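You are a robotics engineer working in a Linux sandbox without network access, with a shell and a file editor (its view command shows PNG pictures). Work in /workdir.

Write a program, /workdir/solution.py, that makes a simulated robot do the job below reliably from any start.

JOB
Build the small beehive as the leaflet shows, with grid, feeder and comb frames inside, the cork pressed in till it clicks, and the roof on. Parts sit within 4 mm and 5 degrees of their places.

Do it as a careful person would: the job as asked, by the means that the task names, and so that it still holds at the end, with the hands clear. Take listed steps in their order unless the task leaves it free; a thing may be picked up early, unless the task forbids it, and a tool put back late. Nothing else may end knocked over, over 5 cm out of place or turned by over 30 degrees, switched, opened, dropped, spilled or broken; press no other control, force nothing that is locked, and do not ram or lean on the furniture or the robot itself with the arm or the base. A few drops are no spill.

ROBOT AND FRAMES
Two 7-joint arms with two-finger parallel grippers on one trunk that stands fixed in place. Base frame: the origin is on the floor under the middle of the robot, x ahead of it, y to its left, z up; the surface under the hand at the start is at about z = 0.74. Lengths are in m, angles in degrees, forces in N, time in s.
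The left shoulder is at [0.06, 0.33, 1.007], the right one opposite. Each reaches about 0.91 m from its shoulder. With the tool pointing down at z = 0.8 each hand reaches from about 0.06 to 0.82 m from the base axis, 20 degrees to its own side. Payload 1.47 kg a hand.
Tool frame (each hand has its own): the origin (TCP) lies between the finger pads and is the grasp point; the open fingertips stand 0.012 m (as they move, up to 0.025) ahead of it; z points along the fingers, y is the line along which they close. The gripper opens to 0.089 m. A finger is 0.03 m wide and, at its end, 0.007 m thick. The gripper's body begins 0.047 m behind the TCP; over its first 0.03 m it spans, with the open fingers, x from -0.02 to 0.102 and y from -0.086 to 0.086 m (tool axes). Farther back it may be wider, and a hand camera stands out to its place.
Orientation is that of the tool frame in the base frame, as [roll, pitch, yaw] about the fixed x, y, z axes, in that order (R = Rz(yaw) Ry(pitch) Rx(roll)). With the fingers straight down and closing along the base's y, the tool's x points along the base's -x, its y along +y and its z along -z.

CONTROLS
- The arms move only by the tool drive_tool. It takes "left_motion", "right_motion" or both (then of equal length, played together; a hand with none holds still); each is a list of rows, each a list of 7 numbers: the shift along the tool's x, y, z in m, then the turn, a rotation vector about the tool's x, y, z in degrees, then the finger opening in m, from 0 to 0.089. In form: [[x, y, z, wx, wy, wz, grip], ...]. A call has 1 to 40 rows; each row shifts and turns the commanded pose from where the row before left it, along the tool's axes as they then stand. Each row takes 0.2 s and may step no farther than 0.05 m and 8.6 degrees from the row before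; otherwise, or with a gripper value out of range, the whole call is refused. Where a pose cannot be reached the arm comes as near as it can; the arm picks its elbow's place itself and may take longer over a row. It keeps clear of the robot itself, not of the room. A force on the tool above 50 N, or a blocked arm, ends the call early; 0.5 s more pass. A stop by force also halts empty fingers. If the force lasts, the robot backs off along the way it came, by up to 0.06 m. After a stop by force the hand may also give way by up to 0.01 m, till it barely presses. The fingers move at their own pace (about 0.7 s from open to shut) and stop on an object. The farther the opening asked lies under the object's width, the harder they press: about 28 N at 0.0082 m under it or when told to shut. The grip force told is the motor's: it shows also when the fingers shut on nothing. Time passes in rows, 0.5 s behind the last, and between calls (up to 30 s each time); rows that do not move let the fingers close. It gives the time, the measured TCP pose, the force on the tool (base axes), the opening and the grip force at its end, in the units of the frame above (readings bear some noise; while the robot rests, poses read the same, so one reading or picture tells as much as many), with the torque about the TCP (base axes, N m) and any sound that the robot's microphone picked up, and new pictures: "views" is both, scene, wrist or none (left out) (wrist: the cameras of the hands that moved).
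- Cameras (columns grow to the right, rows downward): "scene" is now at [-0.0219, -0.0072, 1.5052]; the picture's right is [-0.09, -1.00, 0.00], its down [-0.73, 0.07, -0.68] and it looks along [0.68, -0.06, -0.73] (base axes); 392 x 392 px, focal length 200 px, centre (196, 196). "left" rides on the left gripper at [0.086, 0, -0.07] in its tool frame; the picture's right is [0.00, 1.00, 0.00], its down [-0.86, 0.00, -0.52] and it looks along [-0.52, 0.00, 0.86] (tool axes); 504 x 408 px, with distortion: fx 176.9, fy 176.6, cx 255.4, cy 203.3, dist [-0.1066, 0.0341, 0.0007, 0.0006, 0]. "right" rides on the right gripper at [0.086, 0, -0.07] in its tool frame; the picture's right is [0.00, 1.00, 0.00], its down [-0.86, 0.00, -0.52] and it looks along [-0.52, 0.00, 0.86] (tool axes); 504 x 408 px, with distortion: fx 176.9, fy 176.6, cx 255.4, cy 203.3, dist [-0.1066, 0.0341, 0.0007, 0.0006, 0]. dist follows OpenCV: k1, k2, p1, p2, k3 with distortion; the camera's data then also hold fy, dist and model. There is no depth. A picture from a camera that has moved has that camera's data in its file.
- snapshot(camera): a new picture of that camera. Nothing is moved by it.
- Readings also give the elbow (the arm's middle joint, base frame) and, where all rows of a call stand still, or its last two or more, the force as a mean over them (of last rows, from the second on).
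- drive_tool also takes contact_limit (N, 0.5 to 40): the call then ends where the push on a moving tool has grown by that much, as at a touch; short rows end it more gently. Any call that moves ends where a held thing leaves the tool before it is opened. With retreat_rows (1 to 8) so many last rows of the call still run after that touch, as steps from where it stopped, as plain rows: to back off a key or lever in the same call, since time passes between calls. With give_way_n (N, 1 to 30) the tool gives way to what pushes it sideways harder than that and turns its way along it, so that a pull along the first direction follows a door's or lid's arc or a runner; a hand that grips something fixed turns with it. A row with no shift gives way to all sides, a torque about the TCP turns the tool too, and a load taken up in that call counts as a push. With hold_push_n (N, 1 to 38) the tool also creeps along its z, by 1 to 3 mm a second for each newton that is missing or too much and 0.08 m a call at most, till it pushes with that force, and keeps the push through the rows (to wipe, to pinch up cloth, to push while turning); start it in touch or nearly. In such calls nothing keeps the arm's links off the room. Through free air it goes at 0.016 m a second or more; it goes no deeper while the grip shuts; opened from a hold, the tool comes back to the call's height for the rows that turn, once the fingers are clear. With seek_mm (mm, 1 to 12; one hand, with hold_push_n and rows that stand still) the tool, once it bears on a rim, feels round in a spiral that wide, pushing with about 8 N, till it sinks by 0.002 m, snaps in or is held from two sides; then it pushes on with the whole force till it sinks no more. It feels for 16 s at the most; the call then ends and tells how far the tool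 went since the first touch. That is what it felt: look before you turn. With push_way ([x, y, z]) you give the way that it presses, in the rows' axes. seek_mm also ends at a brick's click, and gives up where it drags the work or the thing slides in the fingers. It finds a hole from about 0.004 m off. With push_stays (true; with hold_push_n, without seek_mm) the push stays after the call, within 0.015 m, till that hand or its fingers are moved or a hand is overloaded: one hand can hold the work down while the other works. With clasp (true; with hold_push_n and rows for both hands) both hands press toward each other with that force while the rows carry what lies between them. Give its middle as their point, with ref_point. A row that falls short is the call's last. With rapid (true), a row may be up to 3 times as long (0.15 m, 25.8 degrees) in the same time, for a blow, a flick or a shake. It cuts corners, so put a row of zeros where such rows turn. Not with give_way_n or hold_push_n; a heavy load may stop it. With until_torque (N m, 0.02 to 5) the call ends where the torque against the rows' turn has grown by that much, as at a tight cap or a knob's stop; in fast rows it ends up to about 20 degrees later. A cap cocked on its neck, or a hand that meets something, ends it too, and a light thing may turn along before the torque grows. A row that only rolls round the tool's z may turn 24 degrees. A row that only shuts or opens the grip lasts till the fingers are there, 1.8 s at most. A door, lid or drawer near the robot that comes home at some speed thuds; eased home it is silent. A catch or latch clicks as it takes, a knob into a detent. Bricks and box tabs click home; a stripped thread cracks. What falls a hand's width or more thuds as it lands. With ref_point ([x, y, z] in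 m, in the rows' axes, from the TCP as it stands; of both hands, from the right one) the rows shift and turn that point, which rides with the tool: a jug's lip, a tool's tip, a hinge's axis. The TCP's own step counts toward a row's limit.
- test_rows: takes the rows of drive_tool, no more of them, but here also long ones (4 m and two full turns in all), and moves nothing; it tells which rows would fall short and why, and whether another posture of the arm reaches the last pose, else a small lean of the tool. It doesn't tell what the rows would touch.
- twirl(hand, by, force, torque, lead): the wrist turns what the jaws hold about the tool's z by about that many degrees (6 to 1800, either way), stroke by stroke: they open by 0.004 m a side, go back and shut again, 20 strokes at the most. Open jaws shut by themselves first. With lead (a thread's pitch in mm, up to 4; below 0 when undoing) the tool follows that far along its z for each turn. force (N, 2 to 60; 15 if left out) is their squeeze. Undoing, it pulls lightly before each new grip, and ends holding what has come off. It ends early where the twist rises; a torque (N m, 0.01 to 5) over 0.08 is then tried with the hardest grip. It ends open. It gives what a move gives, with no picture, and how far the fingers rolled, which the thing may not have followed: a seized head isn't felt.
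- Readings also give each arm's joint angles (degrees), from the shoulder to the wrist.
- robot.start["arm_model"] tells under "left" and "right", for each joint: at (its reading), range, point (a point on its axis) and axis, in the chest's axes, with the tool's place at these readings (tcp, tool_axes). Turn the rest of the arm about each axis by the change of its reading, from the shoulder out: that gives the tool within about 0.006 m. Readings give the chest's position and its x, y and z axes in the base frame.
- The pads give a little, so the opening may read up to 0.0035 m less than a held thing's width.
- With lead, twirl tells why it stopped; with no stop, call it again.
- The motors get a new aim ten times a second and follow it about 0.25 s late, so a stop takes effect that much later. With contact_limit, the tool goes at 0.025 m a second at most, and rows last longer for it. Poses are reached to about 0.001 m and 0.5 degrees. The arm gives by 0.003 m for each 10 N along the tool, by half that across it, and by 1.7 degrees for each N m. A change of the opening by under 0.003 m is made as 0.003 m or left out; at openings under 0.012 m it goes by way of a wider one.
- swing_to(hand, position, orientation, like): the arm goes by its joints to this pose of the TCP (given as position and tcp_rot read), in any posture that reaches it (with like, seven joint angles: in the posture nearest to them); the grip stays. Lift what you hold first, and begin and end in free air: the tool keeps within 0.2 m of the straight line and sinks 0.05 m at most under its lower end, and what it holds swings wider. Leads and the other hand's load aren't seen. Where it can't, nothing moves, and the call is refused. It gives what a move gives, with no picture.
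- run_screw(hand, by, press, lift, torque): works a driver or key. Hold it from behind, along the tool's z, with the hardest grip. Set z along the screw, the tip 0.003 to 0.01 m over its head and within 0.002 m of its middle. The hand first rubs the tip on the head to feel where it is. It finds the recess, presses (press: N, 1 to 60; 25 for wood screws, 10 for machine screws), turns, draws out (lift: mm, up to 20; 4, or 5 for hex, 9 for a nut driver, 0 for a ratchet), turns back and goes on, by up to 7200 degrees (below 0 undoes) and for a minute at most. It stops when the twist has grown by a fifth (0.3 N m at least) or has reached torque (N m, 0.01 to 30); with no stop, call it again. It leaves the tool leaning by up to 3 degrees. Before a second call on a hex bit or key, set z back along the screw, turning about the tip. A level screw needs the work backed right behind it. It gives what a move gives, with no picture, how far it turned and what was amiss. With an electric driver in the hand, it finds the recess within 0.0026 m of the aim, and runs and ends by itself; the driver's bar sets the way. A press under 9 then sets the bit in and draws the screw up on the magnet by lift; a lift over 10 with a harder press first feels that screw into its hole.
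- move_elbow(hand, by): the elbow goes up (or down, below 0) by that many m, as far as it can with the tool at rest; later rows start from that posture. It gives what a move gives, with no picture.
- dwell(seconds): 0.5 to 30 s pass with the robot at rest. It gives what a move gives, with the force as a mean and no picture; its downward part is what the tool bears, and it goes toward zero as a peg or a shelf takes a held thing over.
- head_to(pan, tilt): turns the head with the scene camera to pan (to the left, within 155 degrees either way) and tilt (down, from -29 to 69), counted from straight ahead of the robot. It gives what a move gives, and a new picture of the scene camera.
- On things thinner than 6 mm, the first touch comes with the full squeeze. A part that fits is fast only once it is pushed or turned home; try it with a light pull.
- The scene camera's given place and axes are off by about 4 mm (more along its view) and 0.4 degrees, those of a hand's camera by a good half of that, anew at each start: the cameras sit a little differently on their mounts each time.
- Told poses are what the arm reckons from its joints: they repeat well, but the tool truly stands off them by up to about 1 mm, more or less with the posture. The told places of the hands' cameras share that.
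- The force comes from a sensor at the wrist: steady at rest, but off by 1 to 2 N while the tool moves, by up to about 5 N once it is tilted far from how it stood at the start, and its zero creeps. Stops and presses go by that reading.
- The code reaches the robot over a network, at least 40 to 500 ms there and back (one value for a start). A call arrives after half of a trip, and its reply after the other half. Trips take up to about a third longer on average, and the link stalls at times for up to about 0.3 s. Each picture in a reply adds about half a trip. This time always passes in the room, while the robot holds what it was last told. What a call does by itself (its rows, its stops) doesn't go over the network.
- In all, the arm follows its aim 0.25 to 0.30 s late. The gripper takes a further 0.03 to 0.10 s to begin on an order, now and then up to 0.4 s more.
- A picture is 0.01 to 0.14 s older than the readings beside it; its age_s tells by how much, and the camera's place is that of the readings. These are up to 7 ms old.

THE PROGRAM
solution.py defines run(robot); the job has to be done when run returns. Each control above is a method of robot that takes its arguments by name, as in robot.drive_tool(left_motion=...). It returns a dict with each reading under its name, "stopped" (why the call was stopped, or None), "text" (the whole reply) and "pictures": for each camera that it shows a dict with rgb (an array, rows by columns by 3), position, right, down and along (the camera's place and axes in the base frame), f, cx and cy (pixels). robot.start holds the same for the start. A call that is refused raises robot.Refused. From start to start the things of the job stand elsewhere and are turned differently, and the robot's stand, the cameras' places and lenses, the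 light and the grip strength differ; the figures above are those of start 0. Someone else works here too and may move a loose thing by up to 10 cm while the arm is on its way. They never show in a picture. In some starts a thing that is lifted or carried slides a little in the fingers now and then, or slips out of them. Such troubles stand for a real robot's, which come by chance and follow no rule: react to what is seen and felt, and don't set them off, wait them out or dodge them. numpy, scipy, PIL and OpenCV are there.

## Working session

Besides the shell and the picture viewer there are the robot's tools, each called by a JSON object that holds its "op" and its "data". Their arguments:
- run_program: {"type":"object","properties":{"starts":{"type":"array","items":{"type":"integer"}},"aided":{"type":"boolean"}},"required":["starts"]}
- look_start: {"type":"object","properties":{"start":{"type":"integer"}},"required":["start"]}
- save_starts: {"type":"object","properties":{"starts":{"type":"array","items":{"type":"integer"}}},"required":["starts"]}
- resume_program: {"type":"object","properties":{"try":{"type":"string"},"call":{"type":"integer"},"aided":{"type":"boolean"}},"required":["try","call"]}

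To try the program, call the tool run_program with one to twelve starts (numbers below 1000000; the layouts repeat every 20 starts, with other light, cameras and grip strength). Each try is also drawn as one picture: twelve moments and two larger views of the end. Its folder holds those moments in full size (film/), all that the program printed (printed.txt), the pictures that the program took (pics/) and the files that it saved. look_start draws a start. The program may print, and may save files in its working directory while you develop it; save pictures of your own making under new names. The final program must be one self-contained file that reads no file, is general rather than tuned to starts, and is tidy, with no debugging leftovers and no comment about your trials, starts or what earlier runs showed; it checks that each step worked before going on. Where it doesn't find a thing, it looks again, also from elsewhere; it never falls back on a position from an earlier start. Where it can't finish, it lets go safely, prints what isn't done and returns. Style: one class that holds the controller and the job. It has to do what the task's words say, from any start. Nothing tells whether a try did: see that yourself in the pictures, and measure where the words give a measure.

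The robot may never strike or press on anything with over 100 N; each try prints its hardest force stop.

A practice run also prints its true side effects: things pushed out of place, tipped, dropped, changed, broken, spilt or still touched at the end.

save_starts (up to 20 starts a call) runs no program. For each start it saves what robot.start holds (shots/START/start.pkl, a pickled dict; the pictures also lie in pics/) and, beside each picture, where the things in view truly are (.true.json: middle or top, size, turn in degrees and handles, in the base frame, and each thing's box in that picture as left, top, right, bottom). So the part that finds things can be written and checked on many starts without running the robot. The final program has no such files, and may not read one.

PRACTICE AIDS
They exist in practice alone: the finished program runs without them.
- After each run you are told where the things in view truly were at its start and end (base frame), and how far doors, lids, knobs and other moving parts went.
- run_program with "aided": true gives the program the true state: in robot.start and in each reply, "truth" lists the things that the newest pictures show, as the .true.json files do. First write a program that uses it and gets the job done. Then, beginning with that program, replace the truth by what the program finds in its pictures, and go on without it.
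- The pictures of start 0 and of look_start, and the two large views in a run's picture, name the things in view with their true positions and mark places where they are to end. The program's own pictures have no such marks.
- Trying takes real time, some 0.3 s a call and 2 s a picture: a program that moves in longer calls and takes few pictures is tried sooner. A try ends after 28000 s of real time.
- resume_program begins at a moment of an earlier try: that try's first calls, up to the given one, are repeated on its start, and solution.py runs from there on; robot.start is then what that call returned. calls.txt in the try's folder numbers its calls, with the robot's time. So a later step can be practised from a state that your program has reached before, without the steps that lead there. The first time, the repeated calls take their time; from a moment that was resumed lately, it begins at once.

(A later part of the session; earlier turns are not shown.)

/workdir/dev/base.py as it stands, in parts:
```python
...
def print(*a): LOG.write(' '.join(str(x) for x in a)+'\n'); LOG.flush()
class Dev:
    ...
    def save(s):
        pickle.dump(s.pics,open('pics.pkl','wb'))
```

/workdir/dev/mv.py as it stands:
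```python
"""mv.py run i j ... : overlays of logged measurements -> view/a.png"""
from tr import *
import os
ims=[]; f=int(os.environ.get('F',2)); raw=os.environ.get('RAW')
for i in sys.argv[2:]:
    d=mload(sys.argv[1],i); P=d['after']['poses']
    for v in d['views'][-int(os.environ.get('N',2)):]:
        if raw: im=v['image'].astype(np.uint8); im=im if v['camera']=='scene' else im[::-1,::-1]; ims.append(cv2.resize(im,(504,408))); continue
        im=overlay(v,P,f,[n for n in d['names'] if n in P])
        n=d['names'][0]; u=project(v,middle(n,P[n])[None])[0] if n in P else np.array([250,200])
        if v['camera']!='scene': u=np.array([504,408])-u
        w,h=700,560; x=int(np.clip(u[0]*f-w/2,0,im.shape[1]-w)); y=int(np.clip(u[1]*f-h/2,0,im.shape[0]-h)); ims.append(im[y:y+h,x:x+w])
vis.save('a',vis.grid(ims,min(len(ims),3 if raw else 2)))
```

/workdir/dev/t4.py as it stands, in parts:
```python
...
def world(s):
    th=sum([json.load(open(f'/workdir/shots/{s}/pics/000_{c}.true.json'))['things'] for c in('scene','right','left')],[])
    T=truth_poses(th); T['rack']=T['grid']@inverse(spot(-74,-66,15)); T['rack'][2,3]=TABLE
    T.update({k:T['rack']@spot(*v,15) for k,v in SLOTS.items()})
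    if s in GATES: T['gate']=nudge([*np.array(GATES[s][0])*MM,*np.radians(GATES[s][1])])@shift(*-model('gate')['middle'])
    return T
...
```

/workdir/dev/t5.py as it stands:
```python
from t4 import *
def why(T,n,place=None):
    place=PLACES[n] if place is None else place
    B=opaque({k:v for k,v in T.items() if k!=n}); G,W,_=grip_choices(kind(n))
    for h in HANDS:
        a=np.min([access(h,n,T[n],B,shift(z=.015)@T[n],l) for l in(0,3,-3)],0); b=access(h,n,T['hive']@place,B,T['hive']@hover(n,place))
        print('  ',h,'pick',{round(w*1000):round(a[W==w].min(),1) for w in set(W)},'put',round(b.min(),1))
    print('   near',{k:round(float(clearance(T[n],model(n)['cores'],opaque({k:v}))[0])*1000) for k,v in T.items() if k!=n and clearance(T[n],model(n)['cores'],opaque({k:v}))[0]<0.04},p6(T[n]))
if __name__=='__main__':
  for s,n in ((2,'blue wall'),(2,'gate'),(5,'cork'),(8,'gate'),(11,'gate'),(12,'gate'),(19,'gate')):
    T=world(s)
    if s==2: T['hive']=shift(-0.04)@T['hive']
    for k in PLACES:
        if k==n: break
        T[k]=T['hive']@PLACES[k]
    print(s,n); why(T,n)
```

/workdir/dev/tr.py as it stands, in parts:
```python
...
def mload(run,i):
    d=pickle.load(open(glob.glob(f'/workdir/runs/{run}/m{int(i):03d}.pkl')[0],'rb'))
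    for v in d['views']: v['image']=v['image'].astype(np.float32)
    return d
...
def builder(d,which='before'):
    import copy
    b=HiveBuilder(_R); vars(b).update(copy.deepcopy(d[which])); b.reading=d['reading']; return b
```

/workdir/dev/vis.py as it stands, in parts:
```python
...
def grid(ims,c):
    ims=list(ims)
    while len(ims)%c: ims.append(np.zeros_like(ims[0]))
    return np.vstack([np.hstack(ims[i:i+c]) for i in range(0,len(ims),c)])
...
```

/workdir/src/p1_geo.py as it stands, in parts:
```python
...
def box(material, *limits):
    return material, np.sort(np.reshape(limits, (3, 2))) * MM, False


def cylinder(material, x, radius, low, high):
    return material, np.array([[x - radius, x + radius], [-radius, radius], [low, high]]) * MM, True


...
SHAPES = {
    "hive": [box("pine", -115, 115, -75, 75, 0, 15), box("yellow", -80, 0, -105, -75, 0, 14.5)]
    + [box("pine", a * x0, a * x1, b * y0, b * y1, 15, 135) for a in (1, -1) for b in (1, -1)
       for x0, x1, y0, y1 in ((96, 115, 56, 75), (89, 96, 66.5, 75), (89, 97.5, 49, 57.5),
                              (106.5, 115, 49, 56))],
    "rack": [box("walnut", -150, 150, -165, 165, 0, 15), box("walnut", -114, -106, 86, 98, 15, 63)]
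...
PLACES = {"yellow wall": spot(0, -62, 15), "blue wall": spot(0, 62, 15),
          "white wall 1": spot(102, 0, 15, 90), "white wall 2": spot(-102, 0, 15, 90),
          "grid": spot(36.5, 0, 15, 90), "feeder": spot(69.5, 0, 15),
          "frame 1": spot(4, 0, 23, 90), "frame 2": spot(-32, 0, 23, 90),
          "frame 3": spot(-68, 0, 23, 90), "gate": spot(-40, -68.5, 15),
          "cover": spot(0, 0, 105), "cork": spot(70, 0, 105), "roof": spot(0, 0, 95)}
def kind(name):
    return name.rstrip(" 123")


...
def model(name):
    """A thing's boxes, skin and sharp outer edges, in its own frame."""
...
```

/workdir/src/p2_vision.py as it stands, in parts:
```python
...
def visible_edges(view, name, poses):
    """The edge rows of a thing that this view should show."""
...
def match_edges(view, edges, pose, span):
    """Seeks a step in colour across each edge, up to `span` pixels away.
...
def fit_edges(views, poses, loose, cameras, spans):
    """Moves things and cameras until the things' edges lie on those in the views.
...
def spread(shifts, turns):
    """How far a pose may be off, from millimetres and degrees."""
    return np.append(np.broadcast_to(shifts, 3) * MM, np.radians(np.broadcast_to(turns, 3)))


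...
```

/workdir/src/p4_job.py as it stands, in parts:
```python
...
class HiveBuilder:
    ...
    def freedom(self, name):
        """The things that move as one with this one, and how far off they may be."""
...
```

View /workdir/view/a.png

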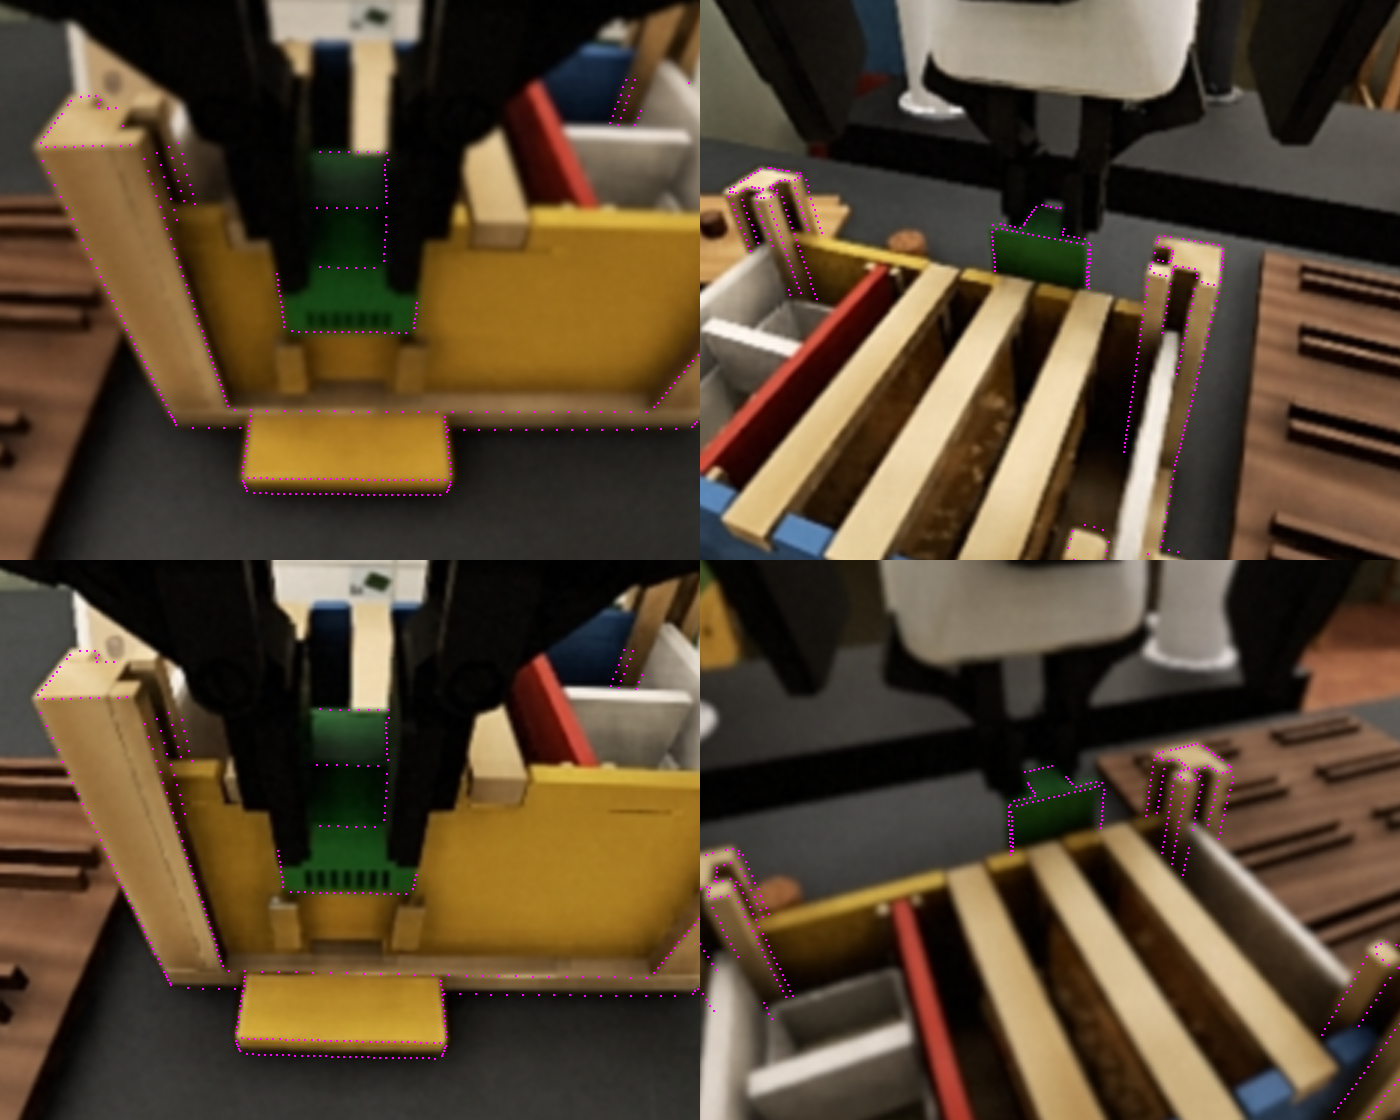

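```bash
cd /workdir; ls runs/011_start6/film runs/010_start6/film; cd dev; python3 - <<'E'
from tr import *
import glob
from PIL import Image
fs=sorted(glob.glob('../runs/011_start6/film/*'))[7:9]+sorted(glob.glob('../runs/010_start6/film/*'))[9:11]
print(fs)
ims=[np.array(Image.open(f).convert('RGB').resize((700,700),Image.BICUBIC)) for f in fs]
vis.save('a',vis.grid(ims,2))
E
grep -E 'STEP|took|swing|lower|\| (yellow|blue|white|grid)' ../runs/008_start6/log.txt | sed -n 12,75p | cut -c1-190
```

```text
runs/010_start6/film:
00_376s.png
01_402s.png
02_402s.png
03_451s.png
04_505s.png
05_534s.png
06_592s.png
07_628s.png
08_698s.png
09_736s.png
10_736s.png
11_777s.png

runs/011_start6/film:
00_376s.png
01_420s.png
02_469s.png
03_553s.png
04_615s.png
05_683s.png
06_759s.png
07_843s.png
08_851s.png
09_1001s.png
10_1111s.png
11_1182s.png
['../runs/011_start6/film/07_843s.png', '../runs/011_start6/film/08_851s.png', '../runs/010_start6/film/09_736s.png', '../runs/010_start6/film/10_736s.png']
[25 49s]    . swing r 0  [0.2796, -0.5598, 1.0593] F [0.2, 0.1, 0.0] M [0.01, 0.03, -0.01] w 0.0888
[25 49s] STEP yellow wall cpu 15
[26 66s]    . swing l 0  [0.5244, 0.1919, 1.0597] F [0.1, -0.4, -0.3] M [0.06, 0.04, 0.0] w 0.0888
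[28 69s]  m2 l | yellow wall 0.87 (-0.8 0.6 0.0 0.0 0.0 -0.1)
[31 74s]  m3 l | yellow wall 0.81 (-0.3 0.5 0.0 0.0 0.0 0.0)
[34 79s]  took yellow wall w 0.008 force 28.1
[37 85s]    . swing l 0  [0.4924, -0.0629, 1.0603] F [0.4, -0.4, -0.8] M [0.07, 0.07, -0.01] w 0.008
[39 93s]    . swing r 0  [0.376, -0.1066, 1.0601] F [0.0, -0.3, 0.1] M [0.03, 0.0, 0.05] w 0.0888
[42 96s]  m4 lr | yellow wall 0.74 (2.8 1.1 -12.0 -0.7 -1.8 0.0) | hive 0.89 (0.5 0.9 0.0 0.0 0.0 0.0)
[45 101s]  lower yellow wall from (0.8 -0.3 123.8 0.2 -0.3 0.1) to (-1.1 0.4 119.1 0.2 0.4 0.1) F [0.5, -0.4, -0.4]
[48 102s]  m5 lr | yellow wall 0.85 (-2.4 0.6 -3.0 0.3 1.7 -0.1) | hive 0.89 (-0.7 -0.2 0.0 0.0 0.0 0.1)
[51 112s]  lower yellow wall from (0.7 0.8 122.9 0.4 -0.5 0.3) to (-0.4 1.0 0.1 -0.2 -0.1 -0.2) F [0.1, -0.1, 0.2]
[56 116s]  m6 lr | yellow wall 0.83 (0.2 -3.3 -0.6 -2.4 -0.1 -0.2) | hive 0.88 (0.8 0.5 0.0 0.0 0.0 -0.2)
[58 124s]    . swing r 0  [0.2801, -0.5599, 1.0599] F [-0.3, -0.3, 0.0] M [0.05, -0.05, -0.01] w 0.0888
[60 130s]    . swing l 0  [0.2794, 0.5593, 1.0603] F [0.3, -0.3, -0.2] M [0.07, 0.05, -0.01] w 0.0163
[61 131s] STEP blue wall cpu 16
[62 135s]    . swing l 0  [0.5897, 0.1997, 1.0596] F [0.1, -0.4, 0.4] M [0.07, 0.03, 0.0] w 0.0888
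[64 138s]  m7 l | blue wall 0.81 (-0.2 0.5 0.0 0.0 0.0 -0.0)
[67 144s]  m8 l | blue wall 0.97 (-0.6 0.2 0.0 0.0 0.0 0.0)
[70 148s]  took blue wall w 0.008 force 28.0
[73 154s]    . swing l 0  [0.6079, -0.0524, 1.0598] F [0.1, -0.3, -0.7] M [0.05, 0.04, 0.01] w 0.008
[75 160s]    . swing r 0  [0.5334, -0.1579, 1.0599] F [-0.2, -0.2, 0.4] M [-0.03, -0.01, 0.05] w 0.0888
[78 164s]  m9 lr | blue wall 0.63 (2.3 2.0 -8.7 -0.2 -2.7 -0.2) | hive 0.89 (-0.6 -0.7 0.0 0.0 0.0 0.0)
[81 168s]  lower blue wall from (0.1 -0.8 125.4 -0.3 0.1 -0.1) to (-0.3 0.0 117.4 0.0 0.3 0.1) F [0.4, -0.1, 0.4]
[84 169s]  m10 lr | blue wall 0.70 (-2.7 0.2 -2.3 0.1 2.5 0.0) | hive 0.91 (0.2 0.2 0.0 0.0 0.0 0.2)
[87 178s]  lower blue wall from (-0.1 -0.2 121.1 0.1 0.0 -0.1) to (1.3 1.1 1.2 0.1 -0.2 0.3) F [0.3, -0.3, 0.0]
[92 182s]  m11 lr | blue wall 0.74 (-2.2 0.4 -1.1 -0.2 0.5 -0.1) | hive 0.91 (-0.0 0.8 0.0 0.0 0.0 -0.1)
[94 189s]    . swing r 0  [0.2802, -0.5599, 1.06] F [0.0, -0.1, -0.1] M [0.03, 0.01, -0.01] w 0.0888
[96 195s]    . swing l 0  [0.2797, 0.5602, 1.0602] F [0.1, -0.2, -0.2] M [0.04, 0.03, 0.01] w 0.0156
[97 196s] STEP white wall 1 cpu 17
[98 201s]    . swing r 0  [0.4546, 0.1591, 1.0604] F [-0.1, 0.0, 0.0] M [0.01, -0.02, 0.0] w 0.0888
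[100 204s]  m12 r | white wall 1 1.00 (-0.2 -0.1 0.0 0.0 0.0 -0.1)
[103 210s]  m13 r | white wall 1 1.00 (-0.3 0.2 0.0 0.0 0.0 0.0)
[106 214s]  took white wall 1 w 0.008 force 27.3
[109 220s]    . swing r 0  [0.5596, -0.1636, 1.06] F [0.1, -0.1, -0.4] M [0.05, 0.02, -0.01] w 0.008
[111 226s]    . swing l 0  [0.5394, -0.0416, 1.061] F [-0.3, 0.9, -0.2] M [-0.12, -0.05, 0.03] w 0.0888
[114 229s]  m14 rl | white wall 1 0.90 (0.9 1.0 0.8 0.5 -0.3 -0.2) | hive 0.89 (1.6 -1.3 0.0 0.0 0.0 0.1)
[117 239s]  lower white wall 1 from (-0.0 -0.3 123.6 -0.2 -0.1 0.2) to (-0.7 -0.3 1.1 0.2 -0.2 -0.2) F [-0.1, -0.8, 0.5]
[122 243s]  m15 rl | white wall 1 0.98 (0.1 2.4 -1.9 1.2 -0.1 0.0) | hive 0.81 (0.0 -0.3 0.0 0.0 0.0 -0.0)
[124 250s]    . swing l 0  [0.2795, 0.5595, 1.0598] F [0.1, 0.0, 0.0] M [0.01, 0.03, 0.01] w 0.0888
[126 255s]    . swing r 0  [0.279, -0.5607, 1.0595] F [0.2, 0.0, 0.5] M [0.01, 0.02, 0.0] w 0.0161
[127 257s] STEP white wall 2 cpu 19
[128 260s]    . swing l 0  [0.4559, 0.3074, 1.0597] F [0.0, 0.1, 0.0] M [-0.01, 0.01, 0.01] w 0.0888
[130 263s]  m16 l | white wall 2 1.00 (-0.1 1.0 0.0 0.0 0.0 -0.3)
[133 268s]  m17 l | white wall 2 1.00 (-0.3 0.4 0.0 0.0 0.0 -0.0)
[136 272s]  took white wall 2 w 0.008 force 27.5
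[139 282s]    . swing l 0  [0.5503, 0.0383, 1.0591] F [0.0, 0.0, -0.6] M [0.02, 0.02, 0.0] w 0.008
[141 287s]    . swing r 0  [0.5716, -0.0828, 1.0601] F [-0.4, 0.0, 0.3] M [-0.03, -0.07, -0.01] w 0.0888
[144 290s]  m18 lr | white wall 2 0.85 (2.3 1.5 -0.6 0.0 -0.0 -0.4) | hive 0.82 (-1.5 -0.1 0.0 0.0 0.0 -0.0)
[147 300s]  lower white wall 2 from (-0.6 0.2 123.5 0.2 -0.0 -0.1) to (0.5 -0.4 -0.6 -0.2 -0.0 -0.2) F [0.8, 0.1, 0.3]
[152 304s]  m19 lr | white wall 2 0.94 (0.0 2.7 0.5 1.3 -0.5 0.1) | hive 0.83 (-0.3 0.4 0.0 0.0 0.0 -0.0)
[154 310s]    . swing r 0  [0.2795, -0.56, 1.06] F [-0.3, 0.1, 0.1] M [0.0, -0.04, -0.01] w 0.0888
[156 317s]    . swing l 0  [0.2796, 0.5597, 1.0598] F [0.5, -0.3, 0.5] M [0.07, 0.08, 0.0] w 0.0161
[157 319s] STEP grid cpu 20
[158 321s]    . swing l 0  [0.3897, 0.3078, 1.0596] F [0.5, -0.1, 0.1] M [0.02, 0.09, 0.0] w 0.0888
[160 324s]  m20 l | grid 0.95 (-0.4 1.0 0.0 0.0 0.0 -0.0)
[163 330s]  m21 l | grid 1.00 (0.1 0.0 0.0 0.0 0.0 0.1)
[166 334s]  took grid w 0.006 force 27.0
[169 343s]    . swing l 0  [0.5489, -0.0906, 1.0591] F [0.1, -0.1, -0.5] M [0.03, 0.04, 0.0] w 0.006
[171 349s]    . swing r 0  [0.5762, -0.2204, 1.0604] F [-0.4, -0.1, 0.0] M [-0.01, -0.06, 0.0] w 0.0888
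[174 353s]  m22 lr | grid 0.91 (1.3 1.4 -0.1 -0.1 0.0 -0.2) | hive 0.83 (0.3 0.1 0.0 0.0 0.0 0.1)
[174 353s]  m23 lr | yellow wall 0.83 (-0.5 0.0 0.0 -0.0 0.0 -0.1) | blue wall 0.82 (1.1 -0.1 -0.0 0.0 0.0 0.0) | hive 0.84 (-0.0 0.0 0.0 0.0 0.0 -0.0) | grid 0.90 (0.0 0.0 0.0 -0.1 -0.0 0.1
[177 362s]  lower grid from (-0.0 0.3 94.3 0.3 -0.1 -0.4) to (-0.1 0.6 -0.0 -0.2 -0.1 0.3) F [-0.1, 0.9, 1.2]
[182 366s]  m24 lr | grid 0.95 (0.6 3.2 0.2 1.5 -0.2 -0.0) | hive 0.81 (0.1 0.4 0.0 0.0 0.0 -0.1)
```

View /workdir/view/a.png

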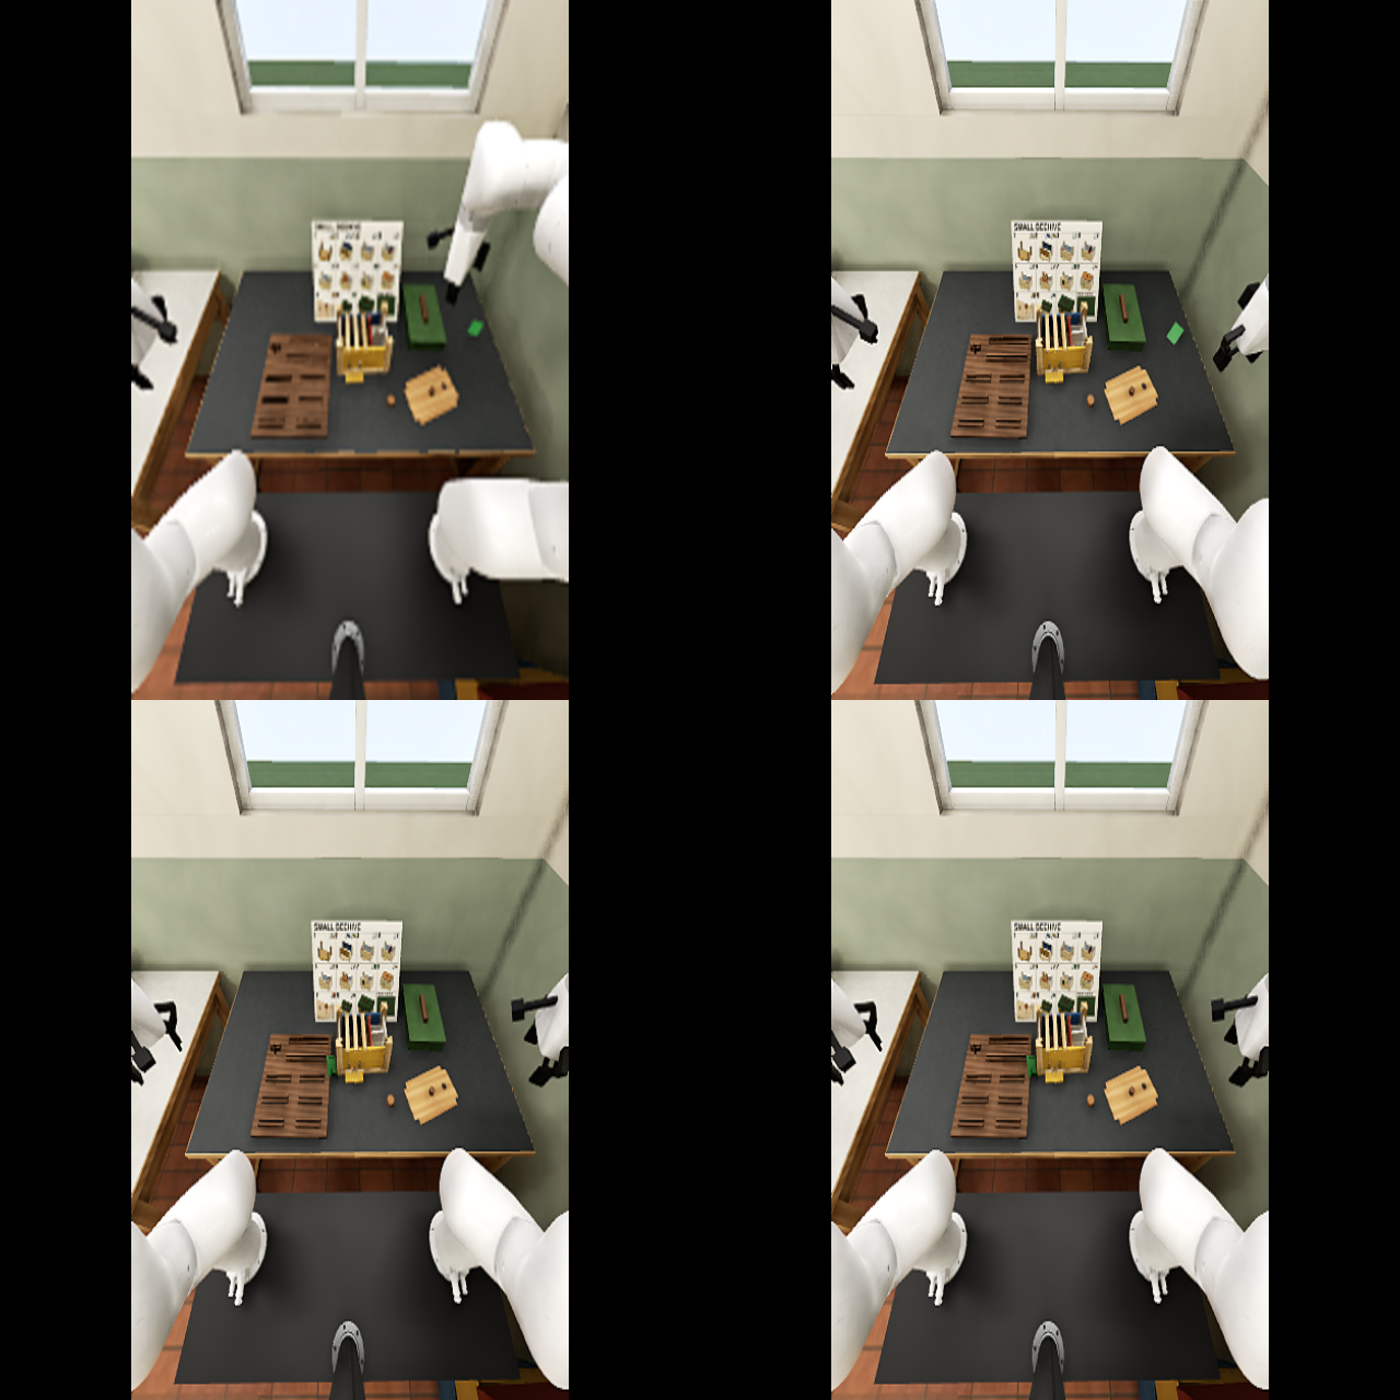

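```bash
cd /workdir/dev; export OMP_NUM_THREADS=1 OPENBLAS_NUM_THREADS=1; N=2 F=2 python3 mv.py 011_start6 59 60 64
```

```text
(no output)
```

View /workdir/view/a.png

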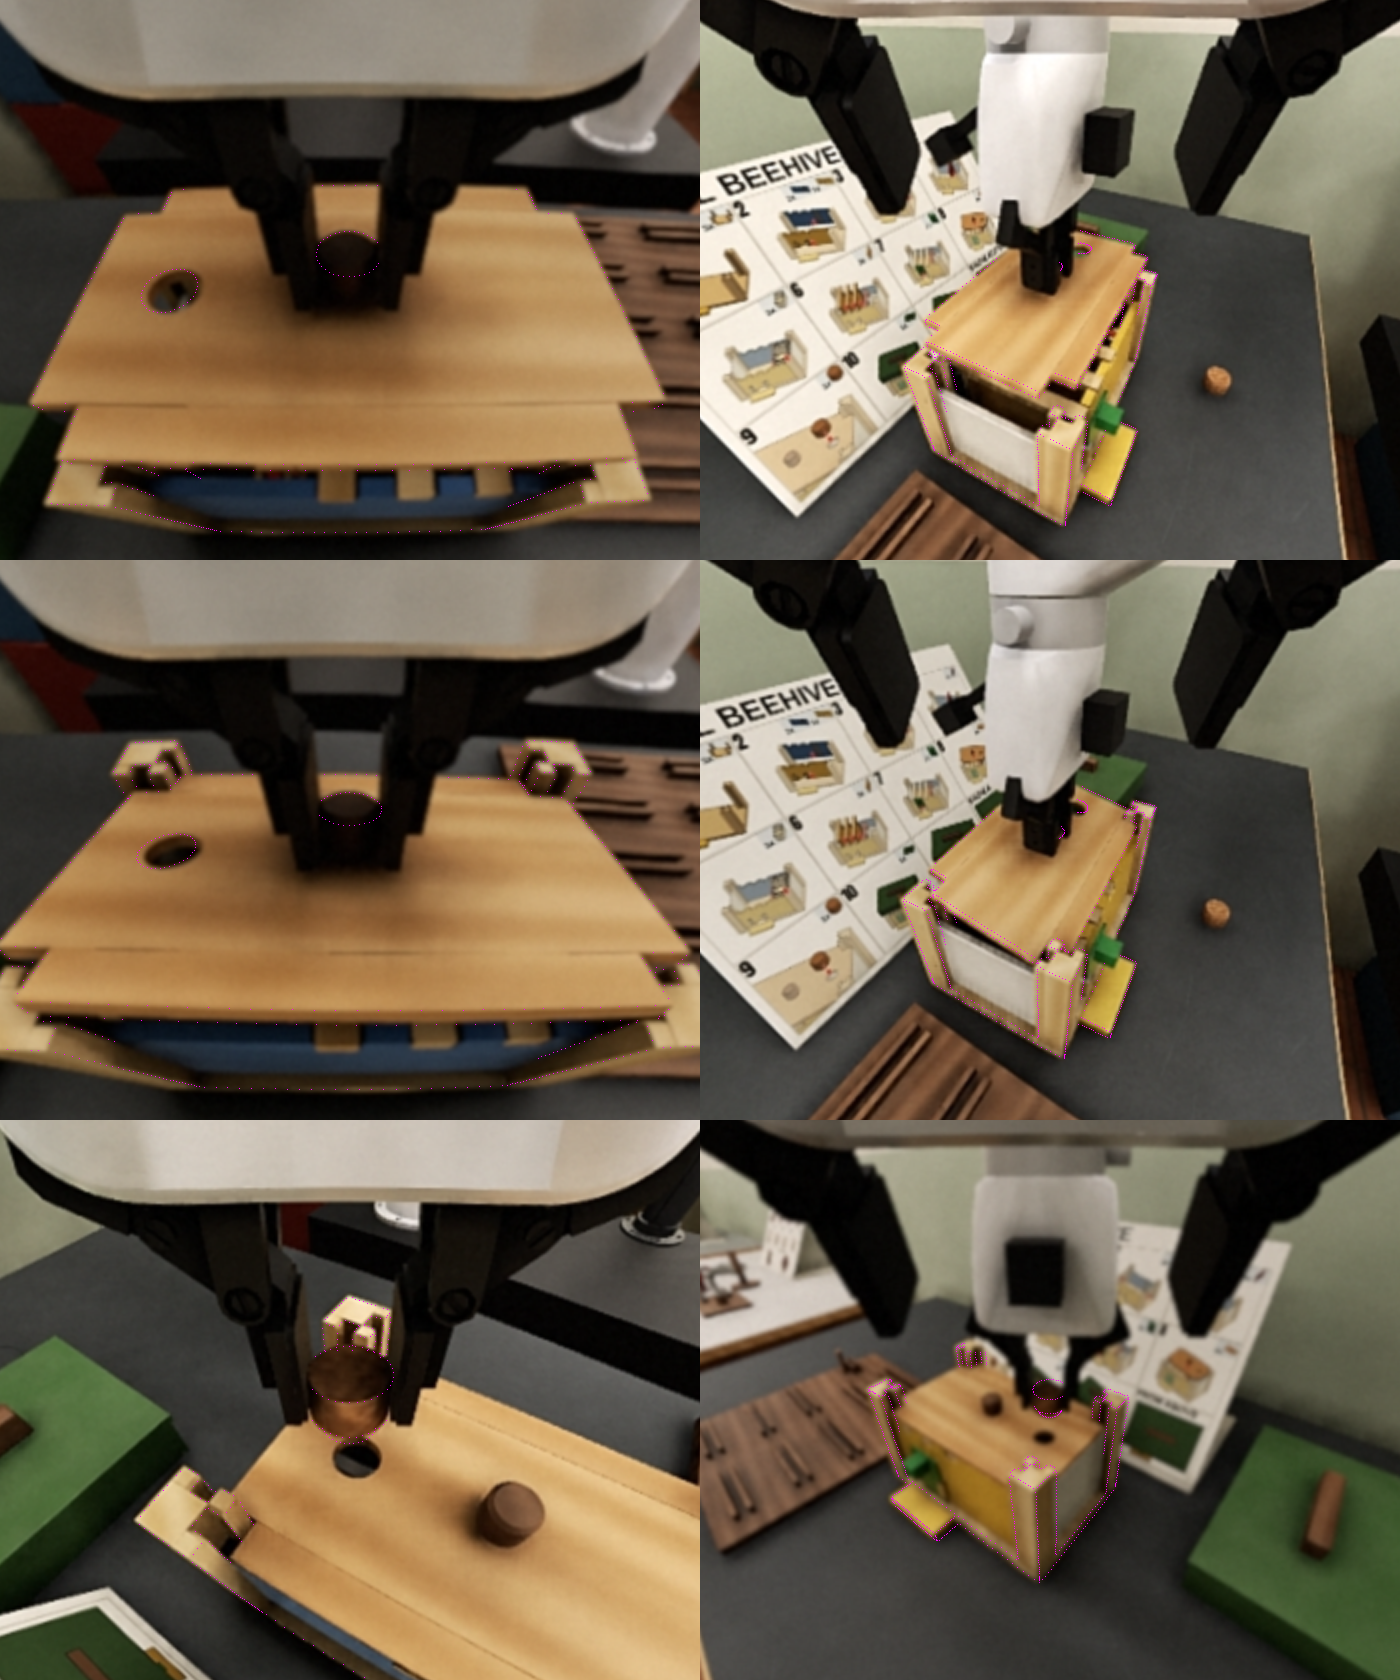

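```bash
cd /workdir/dev; export OMP_NUM_THREADS=1 OPENBLAS_NUM_THREADS=1; python3 - <<'E'
from t5 import *
for s in range(20):
    T=world(s); yaw=lambda P:round(np.degrees(np.arctan2(P[1,0],P[0,0])))
    print(s,'hive',(T['hive'][:2,3]*1000).round(),yaw(T['hive']),'rack',(T['rack'][:2,3]*1000).round(),yaw(T['rack']),'blue',(T['blue wall'][:2,3]*1000).round())
T=world(2)
for n in ('yellow wall','blue wall'):
    print(n); why(T,n); T[n]=T['hive']@PLACES[n]
E
```

```text
0 hive [ 575. -108.] 76 rack [539. 235.] -100 blue [665. 172.]
1 hive [ 542. -111.] -106 rack [501. 216.] -91 blue [635. 174.]
2 hive [730. -78.] -94 rack [659. 233.] -94 blue [791. 183.]
3 hive [ 515. -196.] -89 rack [491.  98.] -89 blue [627.  61.]
4 hive [587. -73.] -4 rack [612. 209.] -88 blue [748. 174.]
5 hive [ 538. -203.] -74 rack [462. 130.] -92 blue [596.  85.]
6 hive [554. -62.] -88 rack [454. 232.] -91 blue [588. 190.]
7 hive [ 541. -239.] 167 rack [482.  88.] -102 blue [606.  21.]
8 hive [ 627. -158.] 104 rack [556. 175.] -86 blue [693. 144.]
9 hive [524. -46.] -98 rack [490. 301.] -100 blue [616. 238.]
10 hive [581. -20.] -101 rack [477. 324.] -75 blue [618. 320.]
11 hive [ 632. -110.] 84 rack [558. 208.] -84 blue [697. 183.]
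12 hive [ 634. -139.] 162 rack [578. 245.] -80 blue [718. 229.]
13 hive [ 615. -100.] -90 rack [595. 249.] -82 blue [734. 228.]
14 hive [ 658. -127.] -97 rack [565. 200.] -90 blue [700. 160.]
15 hive [ 522. -118.] 88 rack [465. 200.] -90 blue [600. 160.]
16 hive [506. -59.] 73 rack [475. 244.] -89 blue [611. 207.]
17 hive [ 535. -131.] -98 rack [472. 192.] -90 blue [607. 152.]
18 hive [ 568. -154.] 82 rack [515. 150.] -90 blue [650. 110.]
19 hive [497. -29.] -91 rack [452. 264.] -93 blue [585. 217.]
yellow wall
   left pick {8: np.float64(0.0)} put 0.8
   right pick {8: np.float64(inf)} put 0.0
   near {'rack': 0} [725.7 187.8 755.   -0.   -0.  -94. ]
blue wall
   left pick {8: np.float64(inf)} put inf
   right pick {8: np.float64(inf)} put inf
   near {'rack': 0} [790.6 183.3 755.   -0.   -0.  -94. ]
```

```bash
cd /workdir/dev; export OMP_NUM_THREADS=1 OPENBLAS_NUM_THREADS=1; cat ba.py | head -60; cat m5.py; N=1 F=2 python3 mv.py 011_start6 67 68 62 63
```

```text
"""dev-only: fit model dimensions + poses + camera correction from many views"""
from vis import *
from scipy.spatial.transform import Rotation as Rot
from scipy.optimize import least_squares
def inside(B,P): return ((P[:,None,:]>B[None,:,:,0])&(P[:,None,:]<B[None,:,:,1])).all(2)
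def samples(B,col,step=0.003):
    out=[]
    for i,b in enumerate(B):
        for a in range(3):
            j,k=(a+1)%3,(a+2)%3; L=b[a,1]-b[a,0]; n=max(1,int((L-0.002)/step))
            for sj in(0,1):
                for sk in(0,1):
                    for t in (np.arange(n)+0.5)/n:
                        f=np.zeros(3); f[a]=0.5+(t-0.5)*max(0,1-0.002/L); f[j]=sj; f[k]=sk; out.append((i,a,*f))
    S=np.array(out); i=S[:,0].astype(int); a=S[:,1].astype(int); F=S[:,2:]
    P=B[i,:,0]+F*(B[i,:,1]-B[i,:,0]); I=np.eye(3)
    n1=I[(a+1)%3]*(2*F-1); n2=I[(a+2)%3]*(2*F-1); e=0.0004
    same=np.array(col)[i][:,None]==np.array(col)[None,:]
    q1=(inside(B,P+e*(n1-n2))&same).any(1); q2=(inside(B,P+e*(n2-n1))&same).any(1); q3=inside(B,P+e*(n1+n2)).any(1)
    keep=~q1&~q2&~q3
    return i[keep],I[a][keep],F[keep],n1[keep],n2[keep]
def hidden(B,o,P):
    d=P-o; d[np.abs(d)<1e-9]=1e-9
    t0=(B[None,:,:,0]-o)/d[:,None,:]; t1=(B[None,:,:,1]-o)/d[:,None,:]
    a=np.minimum(t0,t1).max(2); b=np.maximum(t0,t1).min(2)
    return ((a<b)&(a<1)&(b>0)).any(1)
def corr(p,c):
    A=axes(p); U,_,V=np.linalg.svd(A); A=U@V; q=dict(p); q['position']=np.array(p['position'])+A.T@(c[:3]/1000)
    q['right'],q['down'],q['along']=Rot.from_rotvec(c[3:6],degrees=True).as_matrix().T@A
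    if len(c)>6: q['f']=p['f']*(1+c[6]/100); q['fy']=p['fy']*(1+c[6]/100); q['cx']=p['cx']+c[7]; q['cy']=p['cy']+c[8]
    return q
def handmask(p):
    g=cv2.GaussianBlur(p['rgb'],(0,0),1.5).max(2)
    m=np.zeros(g.shape,np.uint8); m[315:]=1
    for s in (1,-1):
        cv2.fillPoly(m,[np.array([[253+s*x,y] for x,y in((60,222),(100,222),(125,280),(220,320),(60,320))],np.int32)],1)
    return m
def pose6(v): return Rot.from_euler('xyz',v[3:6],degrees=True).as_matrix(),np.array(v[:3])/1000
def fit(pics,objs,par,fixed=(),reach=(8,5,3,2,2,2),show=None,occ=(),gamma=1.0,quiet=False):
    """objs: list of (fn(par)->(boxes mm, colours), prefix); pose of obj = par[prefix+x,y,z,a,b,c]; camera par c0..c8"""
    names=[k for k in par if k not in fixed]
    def world(par):
        W=[]
        for fn,pre in objs:
            b,col=fn(par); W.append((np.sort(np.array(b,float).reshape(-1,3,2),2)/1000,col,*pose6([par[pre+k] for k in'xyzabc'])))
        return W
    cam=lambda par:np.array([par.get(f'c{i}',0) for i in range(9)],float)
    IM=[cv2.GaussianBlur(((p['rgb']/255.)**gamma*255).astype(np.float32),(0,0),0.6) for p in pics]; HM=[handmask(p) for p in pics]
    p00=dict(par)
    for R in reach:
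        W=world(par); S=[samples(w[0],w[1]) for w in W]; M=[]
        for vi,p in enumerate(pics):
            q=corr(p,cam(par))
            for oi,((B,col,Rm,t),(i,T,F,n1,n2)) in enumerate(zip(W,S)):
                P=B[i,:,0]+F*(B[i,:,1]-B[i,:,0]); X=P@Rm.T+t; Xo=(P+0.0002*(n1+n2))@Rm.T+t
                cc=(X-q['position'])@axes(q).T
                ok=(cc[:,2]>0.03)&(np.hypot(cc[:,0],cc[:,1])<1.55*cc[:,2])
                for B2,_,R2,t2 in list(W)+list(occ): ok&=~hidden(B2,(q['position']-t2)@R2,(Xo-t2)@R2)
                uv=proj(q,X); ok&=(uv[:,0]>8)&(uv[:,0]<495)&(uv[:,1]>8)&(uv[:,1]<400)
                ok[ok]&=HM[vi][uv[ok,1].astype(int),uv[ok,0].astype(int)]==0
from ba import *
P=load('006_start18')
def roof(p): return [[-p['X'],p['X'],-p['Y'],p['Y'],0,p['h']],[-p['x'],p['x'],-p['y'],p['y'],p['h'],p['H']]],[0,1]
geo=dict(X=125,Y=85,h=50,x=55,y=9,H=70)
par=dict(**geo,**CAM0,**P6('F',621,-448,740,0,0,-95))
H=[p for p in P if p['tag']=='roof']
fit(H,[(roof,'F')],par,fixed=list(geo)+['c6','c7','c8','Fz','Fa','Fb','c5'],reach=(8,6,4))
fit(H,[(roof,'F')],par,fixed=['X','c6','c7','c8','Fz','Fa','Fb','c5','H'],reach=(5,4,3,2,2))
```

View /workdir/view/a.png

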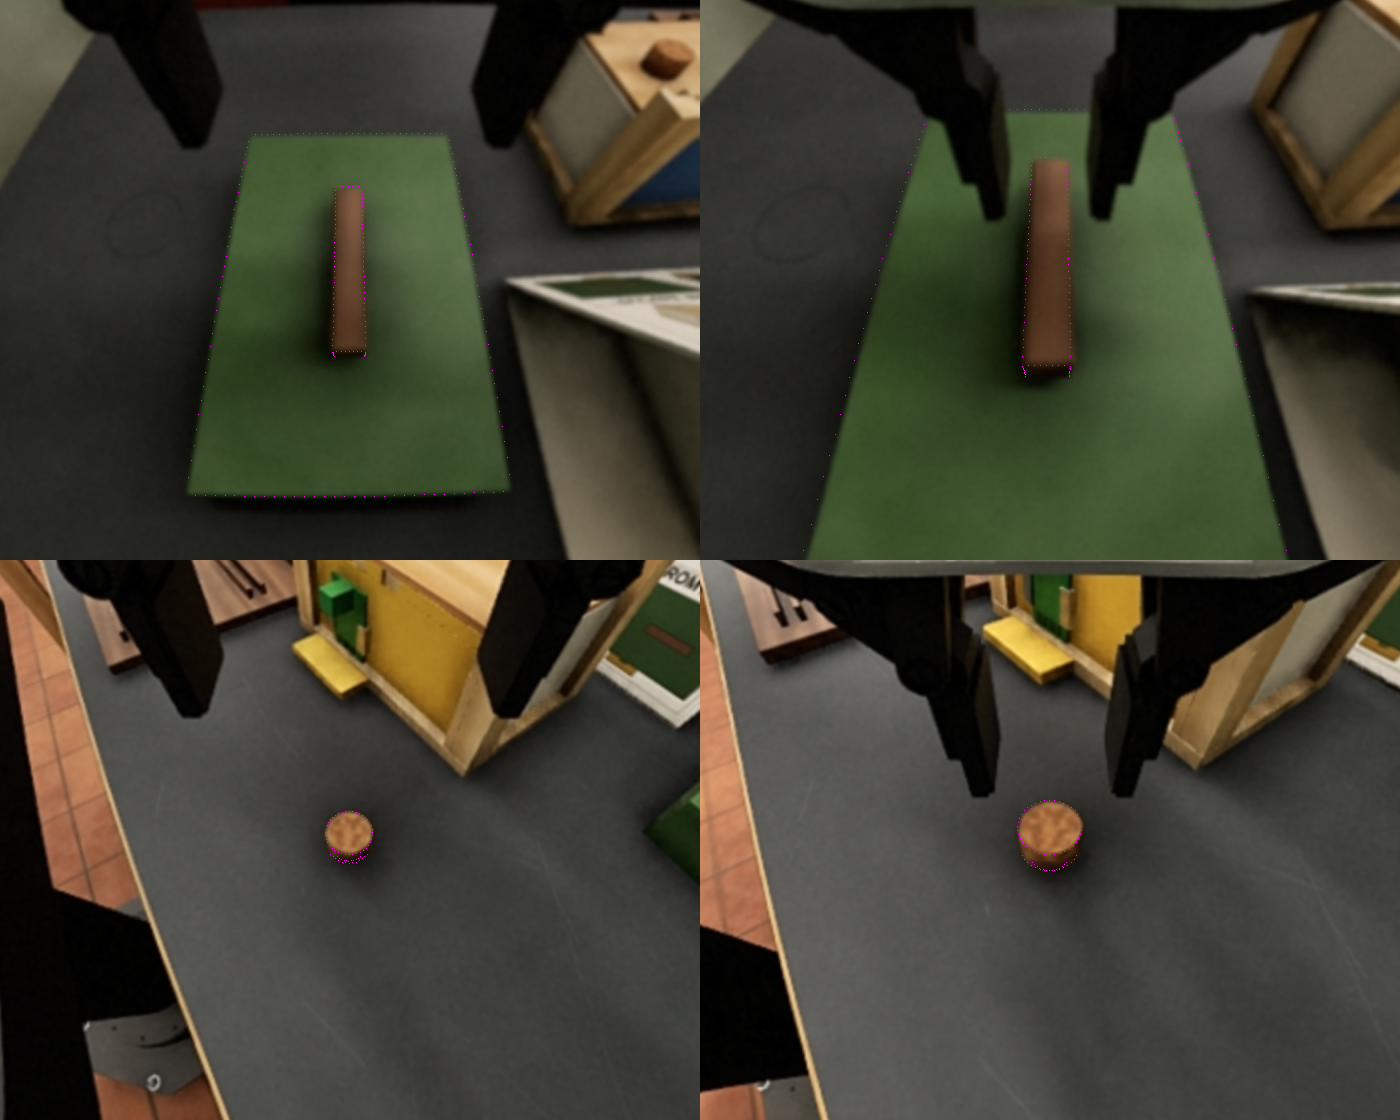

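```bash
cd /workdir/dev; export OMP_NUM_THREADS=1 OPENBLAS_NUM_THREADS=1; cat > dims.py <<'E'
from tr import *
def cost(D,name):
    tot=0;n=0
    for d in D:
        b=builder(d,'after'); V=d['views']
        L=[b.freedom(name)]; 
        if name in b.built: continue
        P,c=fit_edges(V,b.poses,L,{v['camera']:spread(0.3,0.05) for v in V},(3,2,2))
        for v in V:
            v={**v,'pose':v['pose']@c[v['camera']]}; e=visible_edges(v,name,P)
            if len(e):
                _,_,m,w=match_edges(v,e,P[name],2); tot+=(w*np.minimum(m*m,1)).sum(); n+=w.sum()
    return (tot/n)**.5
def tune(D,name,fn,p,steps=(1,0.5),keys=None):
    def c(p): SHAPES[kind(name)]=fn(**p); model.cache_clear(); return cost(D,name)
    best=c(p); print(round(best,3))
    for s in steps:
        for _ in range(2):
            for k in keys or p:
                for d in(s,-s):
                    while True:
                        q={**p,k:p[k]+d}; v=c(q)
                        if v<best-0.001: best,p=v,q
                        else: break
    print(round(best,3),p)
if __name__=='__main__':
    D=[mload('011_start6',i) for i in (30,67,68,69,70)]
    tune(D,'roof',lambda X,Y,h,x,y,H:[box("walnut",-x,x,-y,y,h,H),box("roofing",-X,X,-Y,Y,0,h)],dict(h=50,X=125,Y=85,x=55,y=10,H=70))
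    D=[mload('011_start6',i) for i in (30,59,62,63,64)]
    tune(D,'cork',lambda R,r,h,H:[cylinder("cork",0,R,h,H),cylinder("cork",0,r,0,h)],dict(R=14.5,r=10.5,h=8,H=24),(0.5,0.25))
E
python3 dims.py; N=2 F=4 python3 mv.py 011_start6 64 66
```

```text
0.561
0.477 {'h': 48.5, 'X': 126, 'Y': 85, 'x': 55, 'y': 9, 'H': 69}
0.579
0.482 {'R': 14.0, 'r': 10.0, 'h': 5.5, 'H': 23.5}
```

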